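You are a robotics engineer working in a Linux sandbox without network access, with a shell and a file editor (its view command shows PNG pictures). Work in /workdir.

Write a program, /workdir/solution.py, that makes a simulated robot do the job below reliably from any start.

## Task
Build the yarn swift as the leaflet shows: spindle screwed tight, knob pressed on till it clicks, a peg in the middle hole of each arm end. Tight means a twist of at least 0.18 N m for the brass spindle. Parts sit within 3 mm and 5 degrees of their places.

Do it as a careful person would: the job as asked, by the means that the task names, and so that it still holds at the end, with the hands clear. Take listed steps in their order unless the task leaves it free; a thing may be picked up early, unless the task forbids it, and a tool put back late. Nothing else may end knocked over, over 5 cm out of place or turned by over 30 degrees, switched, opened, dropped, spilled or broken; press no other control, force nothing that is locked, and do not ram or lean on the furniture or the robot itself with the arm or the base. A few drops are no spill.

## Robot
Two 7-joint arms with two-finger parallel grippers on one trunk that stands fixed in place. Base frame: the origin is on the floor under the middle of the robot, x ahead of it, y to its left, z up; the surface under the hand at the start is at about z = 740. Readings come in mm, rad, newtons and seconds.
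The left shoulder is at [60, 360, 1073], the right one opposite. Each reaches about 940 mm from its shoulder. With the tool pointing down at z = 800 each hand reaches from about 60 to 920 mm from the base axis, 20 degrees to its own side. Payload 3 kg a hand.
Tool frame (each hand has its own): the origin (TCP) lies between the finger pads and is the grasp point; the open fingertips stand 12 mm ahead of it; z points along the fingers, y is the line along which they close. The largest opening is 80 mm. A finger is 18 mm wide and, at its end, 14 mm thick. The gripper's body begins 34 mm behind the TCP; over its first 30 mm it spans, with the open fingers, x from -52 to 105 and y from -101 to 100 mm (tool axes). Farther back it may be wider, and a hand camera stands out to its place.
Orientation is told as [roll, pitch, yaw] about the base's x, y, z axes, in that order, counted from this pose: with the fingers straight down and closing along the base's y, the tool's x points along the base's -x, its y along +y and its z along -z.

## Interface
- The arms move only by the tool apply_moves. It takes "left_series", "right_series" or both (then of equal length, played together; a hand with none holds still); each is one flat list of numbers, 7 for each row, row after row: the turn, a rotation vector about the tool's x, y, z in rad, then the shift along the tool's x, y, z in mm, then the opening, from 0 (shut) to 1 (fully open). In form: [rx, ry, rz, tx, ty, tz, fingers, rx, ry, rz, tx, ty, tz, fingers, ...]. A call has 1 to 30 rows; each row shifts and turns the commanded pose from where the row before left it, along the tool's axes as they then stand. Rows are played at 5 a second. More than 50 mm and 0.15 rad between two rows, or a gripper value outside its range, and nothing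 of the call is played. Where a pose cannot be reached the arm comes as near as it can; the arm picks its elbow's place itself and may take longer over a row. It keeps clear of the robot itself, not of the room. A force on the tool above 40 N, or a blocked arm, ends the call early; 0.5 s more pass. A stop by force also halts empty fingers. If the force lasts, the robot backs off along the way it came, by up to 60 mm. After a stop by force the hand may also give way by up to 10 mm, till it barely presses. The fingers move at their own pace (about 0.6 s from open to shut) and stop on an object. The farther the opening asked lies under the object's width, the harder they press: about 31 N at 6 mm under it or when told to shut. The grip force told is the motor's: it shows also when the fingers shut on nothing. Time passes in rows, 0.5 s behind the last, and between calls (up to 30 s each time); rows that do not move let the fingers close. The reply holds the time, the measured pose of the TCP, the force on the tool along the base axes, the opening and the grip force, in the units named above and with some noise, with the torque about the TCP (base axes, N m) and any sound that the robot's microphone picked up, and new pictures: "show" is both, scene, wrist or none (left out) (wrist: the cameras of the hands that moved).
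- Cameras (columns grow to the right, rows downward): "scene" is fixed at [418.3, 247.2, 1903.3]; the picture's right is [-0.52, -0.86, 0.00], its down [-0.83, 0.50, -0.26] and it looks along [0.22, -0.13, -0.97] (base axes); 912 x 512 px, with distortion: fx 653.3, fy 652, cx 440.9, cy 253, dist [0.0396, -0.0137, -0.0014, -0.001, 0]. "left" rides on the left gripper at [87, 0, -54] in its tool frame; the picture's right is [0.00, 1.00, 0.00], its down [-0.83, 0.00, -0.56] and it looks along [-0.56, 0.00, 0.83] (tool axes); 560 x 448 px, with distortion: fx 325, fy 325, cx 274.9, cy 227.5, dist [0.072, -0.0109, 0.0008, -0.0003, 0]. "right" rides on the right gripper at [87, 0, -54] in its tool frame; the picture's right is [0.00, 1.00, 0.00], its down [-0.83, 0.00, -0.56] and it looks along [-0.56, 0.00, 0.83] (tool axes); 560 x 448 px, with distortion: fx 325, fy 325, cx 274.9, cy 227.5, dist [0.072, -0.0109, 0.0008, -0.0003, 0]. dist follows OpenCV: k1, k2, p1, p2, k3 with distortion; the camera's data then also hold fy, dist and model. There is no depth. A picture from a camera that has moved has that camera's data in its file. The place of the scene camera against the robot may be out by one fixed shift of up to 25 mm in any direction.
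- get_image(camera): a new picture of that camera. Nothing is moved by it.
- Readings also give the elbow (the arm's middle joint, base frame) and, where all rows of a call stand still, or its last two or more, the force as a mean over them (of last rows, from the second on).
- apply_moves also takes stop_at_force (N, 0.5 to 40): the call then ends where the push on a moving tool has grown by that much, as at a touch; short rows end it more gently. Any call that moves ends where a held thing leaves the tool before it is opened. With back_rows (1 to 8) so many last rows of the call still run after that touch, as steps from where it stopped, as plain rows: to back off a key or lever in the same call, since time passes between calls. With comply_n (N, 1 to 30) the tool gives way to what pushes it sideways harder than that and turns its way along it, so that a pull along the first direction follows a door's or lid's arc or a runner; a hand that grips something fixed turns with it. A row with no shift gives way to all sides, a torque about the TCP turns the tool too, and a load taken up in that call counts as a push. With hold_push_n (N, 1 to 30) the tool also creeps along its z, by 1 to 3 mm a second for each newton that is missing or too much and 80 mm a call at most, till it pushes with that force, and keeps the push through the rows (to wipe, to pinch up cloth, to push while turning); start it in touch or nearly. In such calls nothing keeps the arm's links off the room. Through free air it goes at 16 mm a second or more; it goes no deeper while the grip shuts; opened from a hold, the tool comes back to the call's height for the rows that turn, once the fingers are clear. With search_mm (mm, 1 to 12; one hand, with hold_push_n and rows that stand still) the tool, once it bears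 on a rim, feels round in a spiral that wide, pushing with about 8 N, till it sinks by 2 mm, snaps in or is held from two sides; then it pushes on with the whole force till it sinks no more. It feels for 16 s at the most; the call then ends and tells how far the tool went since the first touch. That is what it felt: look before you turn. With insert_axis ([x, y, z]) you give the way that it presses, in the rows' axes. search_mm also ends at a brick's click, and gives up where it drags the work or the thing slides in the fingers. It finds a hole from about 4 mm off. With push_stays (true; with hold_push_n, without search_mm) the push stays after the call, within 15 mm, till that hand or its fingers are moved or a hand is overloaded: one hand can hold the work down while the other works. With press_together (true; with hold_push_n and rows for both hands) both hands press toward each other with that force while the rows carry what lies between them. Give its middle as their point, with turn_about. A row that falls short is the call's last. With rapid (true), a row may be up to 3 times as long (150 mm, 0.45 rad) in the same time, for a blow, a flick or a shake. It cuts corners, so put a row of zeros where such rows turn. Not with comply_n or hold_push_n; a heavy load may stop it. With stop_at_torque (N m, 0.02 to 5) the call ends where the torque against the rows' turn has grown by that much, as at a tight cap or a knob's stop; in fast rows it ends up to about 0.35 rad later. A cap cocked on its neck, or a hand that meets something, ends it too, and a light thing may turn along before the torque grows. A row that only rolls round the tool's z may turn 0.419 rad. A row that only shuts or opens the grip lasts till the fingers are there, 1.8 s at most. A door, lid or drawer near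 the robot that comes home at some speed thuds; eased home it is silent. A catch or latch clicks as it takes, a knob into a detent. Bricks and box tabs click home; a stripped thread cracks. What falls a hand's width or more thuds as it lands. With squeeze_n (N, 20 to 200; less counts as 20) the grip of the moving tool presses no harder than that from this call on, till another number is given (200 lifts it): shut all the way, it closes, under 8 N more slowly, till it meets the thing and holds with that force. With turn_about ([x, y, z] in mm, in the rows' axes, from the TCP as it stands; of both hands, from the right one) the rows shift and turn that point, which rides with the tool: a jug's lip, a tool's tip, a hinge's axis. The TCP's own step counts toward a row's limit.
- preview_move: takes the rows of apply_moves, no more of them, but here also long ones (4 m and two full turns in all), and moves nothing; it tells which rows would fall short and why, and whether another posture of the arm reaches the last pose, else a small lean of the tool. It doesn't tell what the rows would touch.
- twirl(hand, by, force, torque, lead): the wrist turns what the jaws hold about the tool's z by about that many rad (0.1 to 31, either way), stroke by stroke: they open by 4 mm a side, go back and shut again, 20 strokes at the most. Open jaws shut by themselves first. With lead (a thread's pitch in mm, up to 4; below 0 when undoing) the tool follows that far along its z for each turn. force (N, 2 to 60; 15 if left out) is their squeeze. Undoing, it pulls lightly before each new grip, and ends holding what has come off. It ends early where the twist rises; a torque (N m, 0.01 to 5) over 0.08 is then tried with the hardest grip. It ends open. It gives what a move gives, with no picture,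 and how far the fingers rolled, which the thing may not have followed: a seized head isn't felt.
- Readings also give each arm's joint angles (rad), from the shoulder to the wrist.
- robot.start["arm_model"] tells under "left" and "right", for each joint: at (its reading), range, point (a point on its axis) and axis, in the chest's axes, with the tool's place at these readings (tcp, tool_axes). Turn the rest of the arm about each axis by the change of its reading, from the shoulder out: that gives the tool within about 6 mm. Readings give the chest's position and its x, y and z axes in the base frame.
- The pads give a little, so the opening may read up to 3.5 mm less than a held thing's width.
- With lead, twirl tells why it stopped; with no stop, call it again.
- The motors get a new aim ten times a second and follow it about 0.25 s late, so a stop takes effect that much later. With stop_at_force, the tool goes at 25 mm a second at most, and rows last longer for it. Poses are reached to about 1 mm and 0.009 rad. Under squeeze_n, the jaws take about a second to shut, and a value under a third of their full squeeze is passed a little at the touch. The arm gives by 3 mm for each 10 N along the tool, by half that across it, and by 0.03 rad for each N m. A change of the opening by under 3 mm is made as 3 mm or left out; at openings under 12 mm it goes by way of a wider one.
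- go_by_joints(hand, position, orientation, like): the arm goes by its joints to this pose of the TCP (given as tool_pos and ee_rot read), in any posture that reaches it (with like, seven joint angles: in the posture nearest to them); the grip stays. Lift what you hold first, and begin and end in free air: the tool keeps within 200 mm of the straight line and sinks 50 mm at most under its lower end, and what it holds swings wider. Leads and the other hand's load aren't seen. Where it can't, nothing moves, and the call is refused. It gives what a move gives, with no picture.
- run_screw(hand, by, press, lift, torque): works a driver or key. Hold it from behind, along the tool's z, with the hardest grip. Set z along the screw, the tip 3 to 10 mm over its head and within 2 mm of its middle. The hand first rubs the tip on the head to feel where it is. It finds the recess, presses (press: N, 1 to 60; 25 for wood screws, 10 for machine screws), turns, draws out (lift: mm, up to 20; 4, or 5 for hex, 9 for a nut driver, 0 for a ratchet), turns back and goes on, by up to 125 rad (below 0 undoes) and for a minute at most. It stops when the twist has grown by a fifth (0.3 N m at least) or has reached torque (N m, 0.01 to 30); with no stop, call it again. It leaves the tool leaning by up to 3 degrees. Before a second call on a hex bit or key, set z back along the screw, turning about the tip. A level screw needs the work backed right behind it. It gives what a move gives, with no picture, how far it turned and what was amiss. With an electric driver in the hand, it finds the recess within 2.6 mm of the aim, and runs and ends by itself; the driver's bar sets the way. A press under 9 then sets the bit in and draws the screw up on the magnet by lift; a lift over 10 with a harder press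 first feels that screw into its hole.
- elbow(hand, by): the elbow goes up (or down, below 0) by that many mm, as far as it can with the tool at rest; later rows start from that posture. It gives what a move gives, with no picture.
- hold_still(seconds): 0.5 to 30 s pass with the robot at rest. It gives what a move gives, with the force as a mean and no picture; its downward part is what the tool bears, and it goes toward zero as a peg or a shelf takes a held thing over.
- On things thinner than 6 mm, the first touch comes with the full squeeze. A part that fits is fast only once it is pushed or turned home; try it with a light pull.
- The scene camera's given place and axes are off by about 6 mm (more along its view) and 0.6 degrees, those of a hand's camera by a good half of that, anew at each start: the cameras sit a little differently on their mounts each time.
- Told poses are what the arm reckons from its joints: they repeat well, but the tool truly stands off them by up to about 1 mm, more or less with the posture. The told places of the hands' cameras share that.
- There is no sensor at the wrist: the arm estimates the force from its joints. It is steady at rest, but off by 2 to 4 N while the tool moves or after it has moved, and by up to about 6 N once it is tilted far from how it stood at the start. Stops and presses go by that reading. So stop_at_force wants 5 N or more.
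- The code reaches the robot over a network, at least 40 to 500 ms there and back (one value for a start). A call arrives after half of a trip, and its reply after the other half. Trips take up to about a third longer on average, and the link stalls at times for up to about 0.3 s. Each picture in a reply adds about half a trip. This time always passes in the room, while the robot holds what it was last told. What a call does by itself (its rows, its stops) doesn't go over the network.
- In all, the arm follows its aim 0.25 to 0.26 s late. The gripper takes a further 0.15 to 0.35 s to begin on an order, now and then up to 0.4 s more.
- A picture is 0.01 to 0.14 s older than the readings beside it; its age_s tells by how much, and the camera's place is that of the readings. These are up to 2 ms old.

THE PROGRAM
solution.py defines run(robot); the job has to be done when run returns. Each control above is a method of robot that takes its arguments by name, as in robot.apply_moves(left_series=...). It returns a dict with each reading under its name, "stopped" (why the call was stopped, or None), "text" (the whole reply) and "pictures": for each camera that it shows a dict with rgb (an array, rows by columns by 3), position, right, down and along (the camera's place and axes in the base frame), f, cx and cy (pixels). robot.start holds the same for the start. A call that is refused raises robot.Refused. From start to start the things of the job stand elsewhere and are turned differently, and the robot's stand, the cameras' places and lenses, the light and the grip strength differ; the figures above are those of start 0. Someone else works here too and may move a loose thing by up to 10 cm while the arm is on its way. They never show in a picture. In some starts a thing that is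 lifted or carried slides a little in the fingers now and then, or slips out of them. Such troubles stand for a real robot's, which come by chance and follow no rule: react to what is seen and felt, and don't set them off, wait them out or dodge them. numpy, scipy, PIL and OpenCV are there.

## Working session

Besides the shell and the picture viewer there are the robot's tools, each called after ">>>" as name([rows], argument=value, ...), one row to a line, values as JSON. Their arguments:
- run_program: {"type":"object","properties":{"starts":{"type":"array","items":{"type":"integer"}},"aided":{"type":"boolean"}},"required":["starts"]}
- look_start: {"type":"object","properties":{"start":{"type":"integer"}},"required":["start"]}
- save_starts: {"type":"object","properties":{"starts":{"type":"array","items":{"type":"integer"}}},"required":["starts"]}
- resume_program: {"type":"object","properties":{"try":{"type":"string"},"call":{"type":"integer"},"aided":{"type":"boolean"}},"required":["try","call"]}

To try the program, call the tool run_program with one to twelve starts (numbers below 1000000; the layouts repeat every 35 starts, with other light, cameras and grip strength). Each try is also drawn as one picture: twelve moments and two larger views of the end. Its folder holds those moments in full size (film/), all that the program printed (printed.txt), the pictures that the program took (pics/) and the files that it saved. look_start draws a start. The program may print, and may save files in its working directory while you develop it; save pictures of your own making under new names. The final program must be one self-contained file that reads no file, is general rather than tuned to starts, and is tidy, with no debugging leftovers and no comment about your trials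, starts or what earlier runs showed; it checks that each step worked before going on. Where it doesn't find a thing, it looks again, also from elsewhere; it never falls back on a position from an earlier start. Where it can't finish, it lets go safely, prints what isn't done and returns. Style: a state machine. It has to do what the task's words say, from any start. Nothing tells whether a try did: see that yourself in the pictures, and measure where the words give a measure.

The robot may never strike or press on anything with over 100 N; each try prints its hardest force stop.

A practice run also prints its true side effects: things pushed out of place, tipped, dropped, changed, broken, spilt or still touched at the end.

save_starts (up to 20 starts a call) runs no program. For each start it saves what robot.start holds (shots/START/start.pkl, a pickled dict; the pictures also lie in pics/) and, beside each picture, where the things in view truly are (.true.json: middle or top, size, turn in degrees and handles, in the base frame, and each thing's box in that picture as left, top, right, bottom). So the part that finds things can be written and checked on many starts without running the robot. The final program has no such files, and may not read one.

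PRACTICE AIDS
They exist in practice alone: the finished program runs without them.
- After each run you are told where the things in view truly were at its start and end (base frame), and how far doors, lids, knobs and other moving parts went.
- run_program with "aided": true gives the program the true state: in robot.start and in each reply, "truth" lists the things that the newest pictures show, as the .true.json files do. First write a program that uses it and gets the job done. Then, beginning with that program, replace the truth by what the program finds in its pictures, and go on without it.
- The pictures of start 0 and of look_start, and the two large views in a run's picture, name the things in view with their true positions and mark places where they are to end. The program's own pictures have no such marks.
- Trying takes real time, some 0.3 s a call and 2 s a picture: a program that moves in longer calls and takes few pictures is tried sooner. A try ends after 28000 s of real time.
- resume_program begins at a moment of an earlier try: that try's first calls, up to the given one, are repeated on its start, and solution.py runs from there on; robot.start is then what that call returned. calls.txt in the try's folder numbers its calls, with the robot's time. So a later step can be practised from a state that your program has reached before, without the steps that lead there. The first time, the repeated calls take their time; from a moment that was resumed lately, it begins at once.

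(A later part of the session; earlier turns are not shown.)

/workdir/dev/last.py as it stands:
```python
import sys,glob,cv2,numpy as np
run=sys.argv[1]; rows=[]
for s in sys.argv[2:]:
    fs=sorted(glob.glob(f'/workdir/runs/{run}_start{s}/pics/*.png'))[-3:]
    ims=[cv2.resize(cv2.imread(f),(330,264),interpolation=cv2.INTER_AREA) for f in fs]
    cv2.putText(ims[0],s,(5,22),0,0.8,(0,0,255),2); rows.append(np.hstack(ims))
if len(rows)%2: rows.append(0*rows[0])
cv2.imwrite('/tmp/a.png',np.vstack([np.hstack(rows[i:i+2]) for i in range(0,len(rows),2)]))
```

View /tmp/a.png

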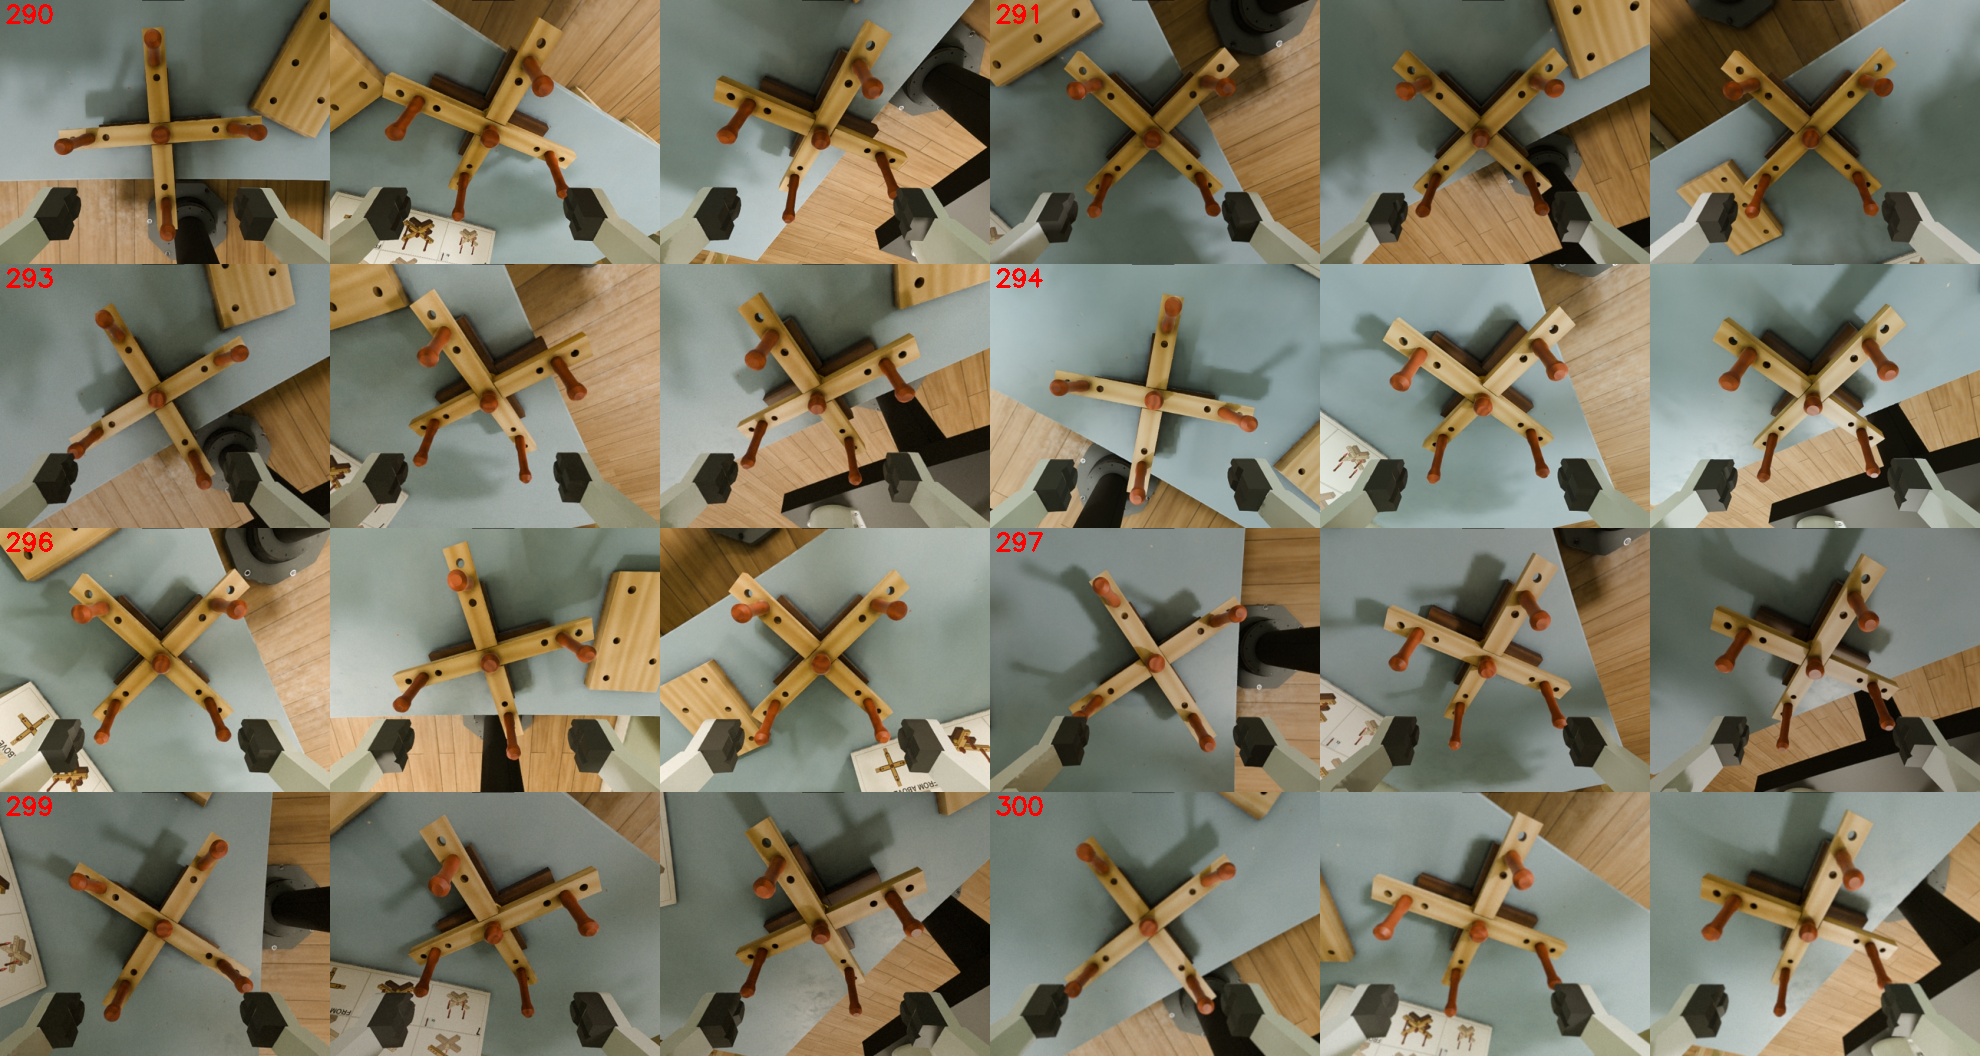

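```bash
cd /workdir; cp solution.py dev/plain_049.py; cp -r src /tmp/src_049
```

```text
(no output)
```

>>> run_program(starts=[303,304,305,306,307,308,309,310,311,312,313,314])

```text
start 303: the program ran to its end; ended at 678 s after 346 calls; force stops 0; side effects: none; picture: runs/050_start303/film.png
truly, at the start (base frame, mm): 
truly, at the end (base frame, mm): lower foot middle [544.0, 58.0, 750.0], turned -168.0 degrees; upper foot middle [543.0, 59.0, 750.0], turned 102.0 degrees; swift arm middle [544.0, 59.0, 801.0], turned 10.0 degrees; swift arm middle [544.0, 58.0, 801.0], turned -80.0 degrees; yarn peg middle [653.0, 77.0, 844.0], turned -39.0 degrees; yarn peg middle [562.0, -50.0, 844.0], turned -81.0 degrees; yarn peg middle [526.0, 166.0, 844.0], turned -21.0 degrees; yarn peg middle [436.0, 40.0, 844.0], turned -36.0 degrees; brass spindle middle [544.0, 58.0, 783.0], turned -147.0 degrees; top knob middle [544.0, 58.0, 828.0], turned -63.0 degrees; peg block middle [715.0, -208.0, 752.0], turned -59.0 degrees
pick: the upper foot is not where it was
place: the upper arm slipped out of the fingers
The yarn swift is built.

start 304: the program ran to its end; ended at 772 s after 342 calls; force stops 0; side effects: none; picture: runs/050_start304/film.png
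truly, at the start (base frame, mm): 
truly, at the end (base frame, mm): lower foot middle [577.0, 164.0, 750.0], turned -177.0 degrees; upper foot middle [576.0, 165.0, 750.0], turned -87.0 degrees; swift arm middle [576.0, 164.0, 801.0], turned 3.0 degrees; swift arm middle [576.0, 164.0, 801.0], turned -87.0 degrees; yarn peg middle [686.0, 170.0, 844.0], turned -72.0 degrees; yarn peg middle [582.0, 54.0, 844.0], turned -88.0 degrees; yarn peg middle [570.0, 274.0, 844.0], turned -72.0 degrees; yarn peg middle [466.0, 158.0, 844.0], turned -87.0 degrees; top knob middle [577.0, 164.0, 828.0], turned 164.0 degrees
place: the knob slipped out of the fingers
The yarn swift is built.

start 305: the program ran to its end; ended at 1190 s after 483 calls; force stops 0; side effects: none; picture: runs/050_start305/film.png
truly, at the start (base frame, mm): 
truly, at the end (base frame, mm): lower foot middle [625.0, -29.0, 750.0], turned 20.0 degrees; upper foot middle [625.0, -28.0, 750.0], turned -70.0 degrees; swift arm middle [625.0, -29.0, 801.0], turned 109.0 degrees; swift arm middle [625.0, -29.0, 801.0], turned -160.0 degrees; yarn peg middle [728.0, 8.0, 844.0], turned -40.0 degrees; yarn peg middle [660.0, -133.0, 844.0], turned -85.0 degrees; yarn peg middle [589.0, 75.0, 844.0], turned 5.0 degrees; yarn peg middle [522.0, -66.0, 844.0], turned -55.0 degrees; brass spindle middle [625.0, -29.0, 783.0], turned 64.0 degrees; peg block middle [642.0, -264.0, 752.0], turned -84.0 degrees
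place: the spindle did not go in
set_down: the lower arm could not be brought to its place as it was held
set_down: the upper arm could not be brought to its place as it was held
The yarn swift is built.

start 306: the program ran to its end; ended at 683 s after 330 calls; force stops 0; side effects: none; picture: runs/050_start306/film.png
truly, at the start (base frame, mm): 
truly, at the end (base frame, mm): lower foot middle [579.0, 135.0, 750.0], turned 2.0 degrees; upper foot middle [578.0, 135.0, 750.0], turned -88.0 degrees; swift arm middle [578.0, 135.0, 801.0], turned 1.0 degrees; swift arm middle [579.0, 135.0, 801.0], turned -89.0 degrees; yarn peg middle [688.0, 138.0, 844.0], turned -74.0 degrees; yarn peg middle [581.0, 25.0, 844.0], turned -88.0 degrees; yarn peg middle [576.0, 245.0, 844.0], turned -75.0 degrees; yarn peg middle [468.0, 133.0, 844.0], turned -89.0 degrees; brass spindle middle [579.0, 135.0, 783.0], turned -83.0 degrees; top knob middle [579.0, 135.0, 828.0], turned 84.0 degrees; peg block middle [577.0, -99.0, 752.0], turned -97.0 degrees
pick: the fingers missed the lower foot
The yarn swift is built.

start 307: the program ran to its end; ended at 569 s after 309 calls; force stops 0; side effects: none; picture: runs/050_start307/film.png
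truly, at the start (base frame, mm): 
truly, at the end (base frame, mm): lower foot middle [639.0, -1.0, 750.0], turned 15.0 degrees; upper foot middle [639.0, -1.0, 750.0], turned -75.0 degrees; swift arm middle [639.0, -1.0, 801.0], turned 14.0 degrees; swift arm middle [639.0, -1.0, 801.0], turned -76.0 degrees; yarn peg middle [745.0, 26.0, 844.0], turned -46.0 degrees; yarn peg middle [665.0, -108.0, 844.0], turned -75.0 degrees; yarn peg middle [613.0, 106.0, 844.0], turned -32.0 degrees; yarn peg middle [532.0, -28.0, 844.0], turned -61.0 degrees; brass spindle middle [639.0, -1.0, 783.0], turned 65.0 degrees; top knob middle [639.0, -1.0, 828.0], turned -86.0 degrees; peg block middle [716.0, -283.0, 752.0], turned -86.0 degrees
The yarn swift is built.

start 308: the program ran to its end; ended at 669 s after 341 calls; force stops 0; side effects: none; picture: runs/050_start308/film.png
truly, at the start (base frame, mm): 
truly, at the end (base frame, mm): lower foot middle [621.0, -29.0, 750.0], turned 26.0 degrees; upper foot middle [621.0, -30.0, 750.0], turned -64.0 degrees; swift arm middle [621.0, -29.0, 801.0], turned 31.0 degrees; swift arm middle [621.0, -29.0, 801.0], turned -59.0 degrees; yarn peg middle [716.0, 27.0, 844.0], turned -44.0 degrees; yarn peg middle [678.0, -123.0, 844.0], turned -89.0 degrees; yarn peg middle [565.0, 65.0, 844.0], turned -30.0 degrees; yarn peg middle [526.0, -85.0, 844.0], turned -59.0 degrees; brass spindle middle [621.0, -29.0, 783.0], turned -91.0 degrees; top knob middle [621.0, -29.0, 828.0], turned 51.0 degrees; peg block middle [720.0, -322.0, 752.0], turned -91.0 degrees
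place: the lower foot slipped out of the fingers
pick: the lower foot is not where it was
The yarn swift is built.

start 309: the program ran to its end; ended at 661 s after 343 calls; force stops 0; side effects: none; picture: runs/050_start309/film.png
truly, at the start (base frame, mm): 
truly, at the end (base frame, mm): lower foot middle [636.0, 44.0, 750.0], turned 9.0 degrees; upper foot middle [636.0, 45.0, 750.0], turned -81.0 degrees; swift arm middle [636.0, 44.0, 801.0], turned 8.0 degrees; swift arm middle [636.0, 44.0, 801.0], turned -82.0 degrees; yarn peg middle [745.0, 60.0, 844.0], turned -69.0 degrees; yarn peg middle [620.0, 153.0, 844.0], turned -42.0 degrees; top knob middle [636.0, 44.0, 828.0], turned 105.0 degrees; peg block middle [654.0, -235.0, 752.0], turned -87.0 degrees
pick: the spindle slipped out of the fingers
place: the upper arm slipped out of the fingers
The yarn swift is built.

start 310: the program ran to its end; ended at 594 s after 331 calls; force stops 0; side effects: none; picture: runs/050_start310/film.png
truly, at the start (base frame, mm): 
truly, at the end (base frame, mm): lower foot middle [576.0, 29.0, 750.0], turned -146.0 degrees; upper foot middle [575.0, 29.0, 750.0], turned 124.0 degrees; swift arm middle [575.0, 29.0, 801.0], turned 34.0 degrees; swift arm middle [575.0, 29.0, 801.0], turned -56.0 degrees; yarn peg middle [666.0, 90.0, 844.0], turned -41.0 degrees; yarn peg middle [637.0, -62.0, 844.0], turned -70.0 degrees; yarn peg middle [513.0, 120.0, 844.0], turned -26.0 degrees; yarn peg middle [484.0, -34.0, 844.0], turned 19.0 degrees; brass spindle middle [576.0, 29.0, 783.0], turned -75.0 degrees; top knob middle [576.0, 29.0, 828.0], turned 49.0 degrees
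place: the lower foot slipped out of the fingers
The yarn swift is built.

start 311: the program ran to its end; ended at 925 s after 427 calls; force stops 0; side effects: none; picture: runs/050_start311/film.png
truly, at the start (base frame, mm): 
truly, at the end (base frame, mm): lower foot middle [530.0, 122.0, 750.0], turned -171.0 degrees; upper foot middle [530.0, 122.0, 750.0], turned -81.0 degrees; swift arm middle [530.0, 122.0, 801.0], turned 9.0 degrees; swift arm middle [530.0, 122.0, 801.0], turned 99.0 degrees; yarn peg middle [639.0, 139.0, 844.0], turned -66.0 degrees; yarn peg middle [548.0, 13.0, 844.0], turned -65.0 degrees; yarn peg middle [513.0, 231.0, 844.0], turned -21.0 degrees; yarn peg middle [421.0, 105.0, 844.0], turned -36.0 degrees; brass spindle middle [530.0, 122.0, 783.0], turned -58.0 degrees; top knob middle [530.0, 122.0, 828.0], turned 108.0 degrees; peg block middle [648.0, -92.0, 752.0], turned -67.0 degrees
place: the upper foot is not where it was
place: the upper arm slipped out of the fingers
pass: the fingers met something on their way to the upper arm
set_down: the upper arm could not be brought to its place as it was held
The yarn swift is built.

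start 312: the program ran to its end; ended at 551 s after 307 calls; force stops 0; side effects: none; picture: runs/050_start312/film.png
truly, at the start (base frame, mm): 
truly, at the end (base frame, mm): lower foot middle [603.0, 81.0, 750.0], turned 86.0 degrees; upper foot middle [602.0, 82.0, 750.0], turned -4.0 degrees; swift arm middle [603.0, 82.0, 801.0], turned -94.0 degrees; swift arm middle [603.0, 82.0, 801.0], turned -4.0 degrees; yarn peg middle [713.0, 74.0, 844.0], turned -94.0 degrees; yarn peg middle [610.0, 191.0, 844.0], turned -79.0 degrees; yarn peg middle [596.0, -28.0, 844.0], turned -139.0 degrees; yarn peg middle [493.0, 90.0, 844.0], turned -79.0 degrees; brass spindle middle [603.0, 81.0, 783.0], turned 32.0 degrees; top knob middle [603.0, 81.0, 828.0], turned -135.0 degrees; peg block middle [746.0, -168.0, 752.0], turned -109.0 degrees
pick: the fingers met something on their way to the lower foot
The yarn swift is built.

start 313: the program ran to its end; ended at 695 s after 320 calls; force stops 0; side effects: none; picture: runs/050_start313/film.png
truly, at the start (base frame, mm): 
truly, at the end (base frame, mm): lower foot middle [620.0, 31.0, 750.0], turned -156.0 degrees; upper foot middle [620.0, 32.0, 750.0], turned -66.0 degrees; swift arm middle [620.0, 31.0, 801.0], turned 24.0 degrees; swift arm middle [620.0, 32.0, 801.0], turned -66.0 degrees; yarn peg middle [721.0, 76.0, 844.0], turned -36.0 degrees; yarn peg middle [665.0, -69.0, 844.0], turned -80.0 degrees; yarn peg middle [575.0, 132.0, 844.0], turned -36.0 degrees; yarn peg middle [519.0, -13.0, 844.0], turned -35.0 degrees; brass spindle middle [620.0, 31.0, 783.0], turned 14.0 degrees; top knob middle [620.0, 31.0, 828.0], turned 136.0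 degrees; peg block middle [712.0, -275.0, 752.0], turned -75.0 degrees
The yarn swift is built.

start 314: the program ran to its end; ended at 645 s after 313 calls; force stops 0; side effects: none; picture: runs/050_start314/film.png
truly, at the start (base frame, mm): 
truly, at the end (base frame, mm): lower foot middle [530.0, 71.0, 750.0], turned -174.0 degrees; upper foot middle [530.0, 71.0, 750.0], turned -84.0 degrees; swift arm middle [530.0, 71.0, 801.0], turned 7.0 degrees; swift arm middle [530.0, 70.0, 801.0], turned -83.0 degrees; yarn peg middle [639.0, 84.0, 844.0], turned -83.0 degrees; yarn peg middle [544.0, -39.0, 844.0], turned -82.0 degrees; yarn peg middle [516.0, 180.0, 844.0], turned -113.0 degrees; yarn peg middle [420.0, 57.0, 844.0], turned -68.0 degrees; top knob middle [530.0, 71.0, 828.0], turned 4.0 degrees; peg block middle [696.0, -148.0, 752.0], turned -105.0 degrees
The yarn swift is built.
```

```bash
cd /workdir; rm -f /tmp/a.png; python dev/last.py 050 304 305 309 314; cmp solution.py dev/plain_049.py && cmp solution.py runs/050_start314/solution.py && echo same; grep -n "open(\|pickle\|truth\|imwrite\|np.load\|print(" solution.py; grep -n -i "#.*\(trial\|start [0-9]\|run [0-9]\|debug\|todo\)" solution.py; sed -n 1,36p solution.py
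```

```text
same
1879:                print(f"{state.name.lower()}: {trouble}")
2172:        print("Not done: " + "; ".join(undone) if undone else "The yarn swift is built.")
"""Builds the yarn swift: two crossed feet, brass spindle, two crossed arms, knob, four pegs.

The hand cameras calibrate themselves on the parts and find each part by fitting its shape to
the edges in the pictures.  A state machine takes the leaflet's steps in order, checks each one
and repeats what failed.  Units are mm, rad and N; a pose is a 4 x 4 matrix in the base frame.
"""
import contextlib
import copy
import itertools
import math
import re
from collections import Counter, namedtuple
from enum import Enum, auto
from functools import cached_property

import cv2
import numpy as np
from numpy.linalg import inv as inverse
from scipy.optimize import linprog
from scipy.spatial import ConvexHull, cKDTree
from scipy.spatial.transform import Rotation

PI = math.pi
UP = np.array([0.0, 0.0, 1.0])
HANDS = ("left", "right")


class Trouble(Exception):
    """A step did not work."""


class Lost(Trouble):
    """A thing was looked for everywhere and not seen."""


# ---------------------------------------------------------------- poses
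```

View /tmp/a.png

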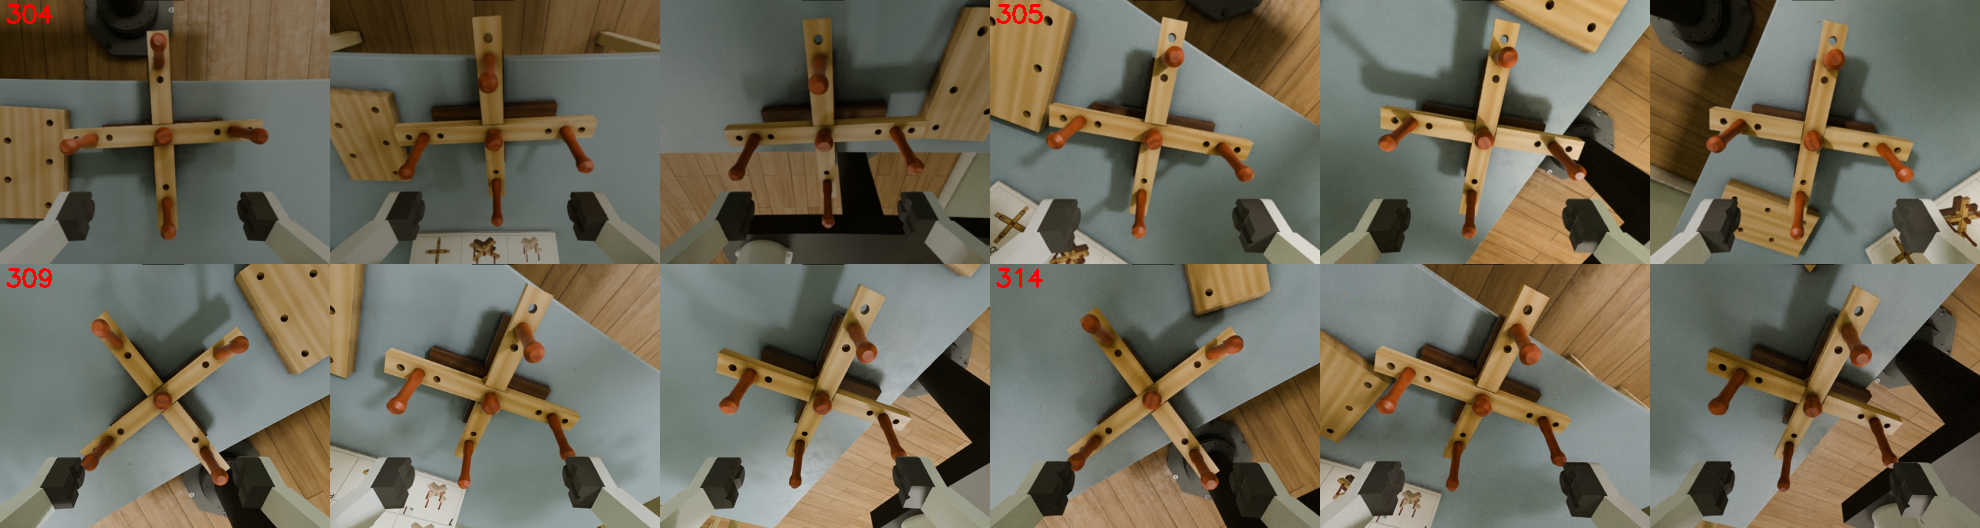

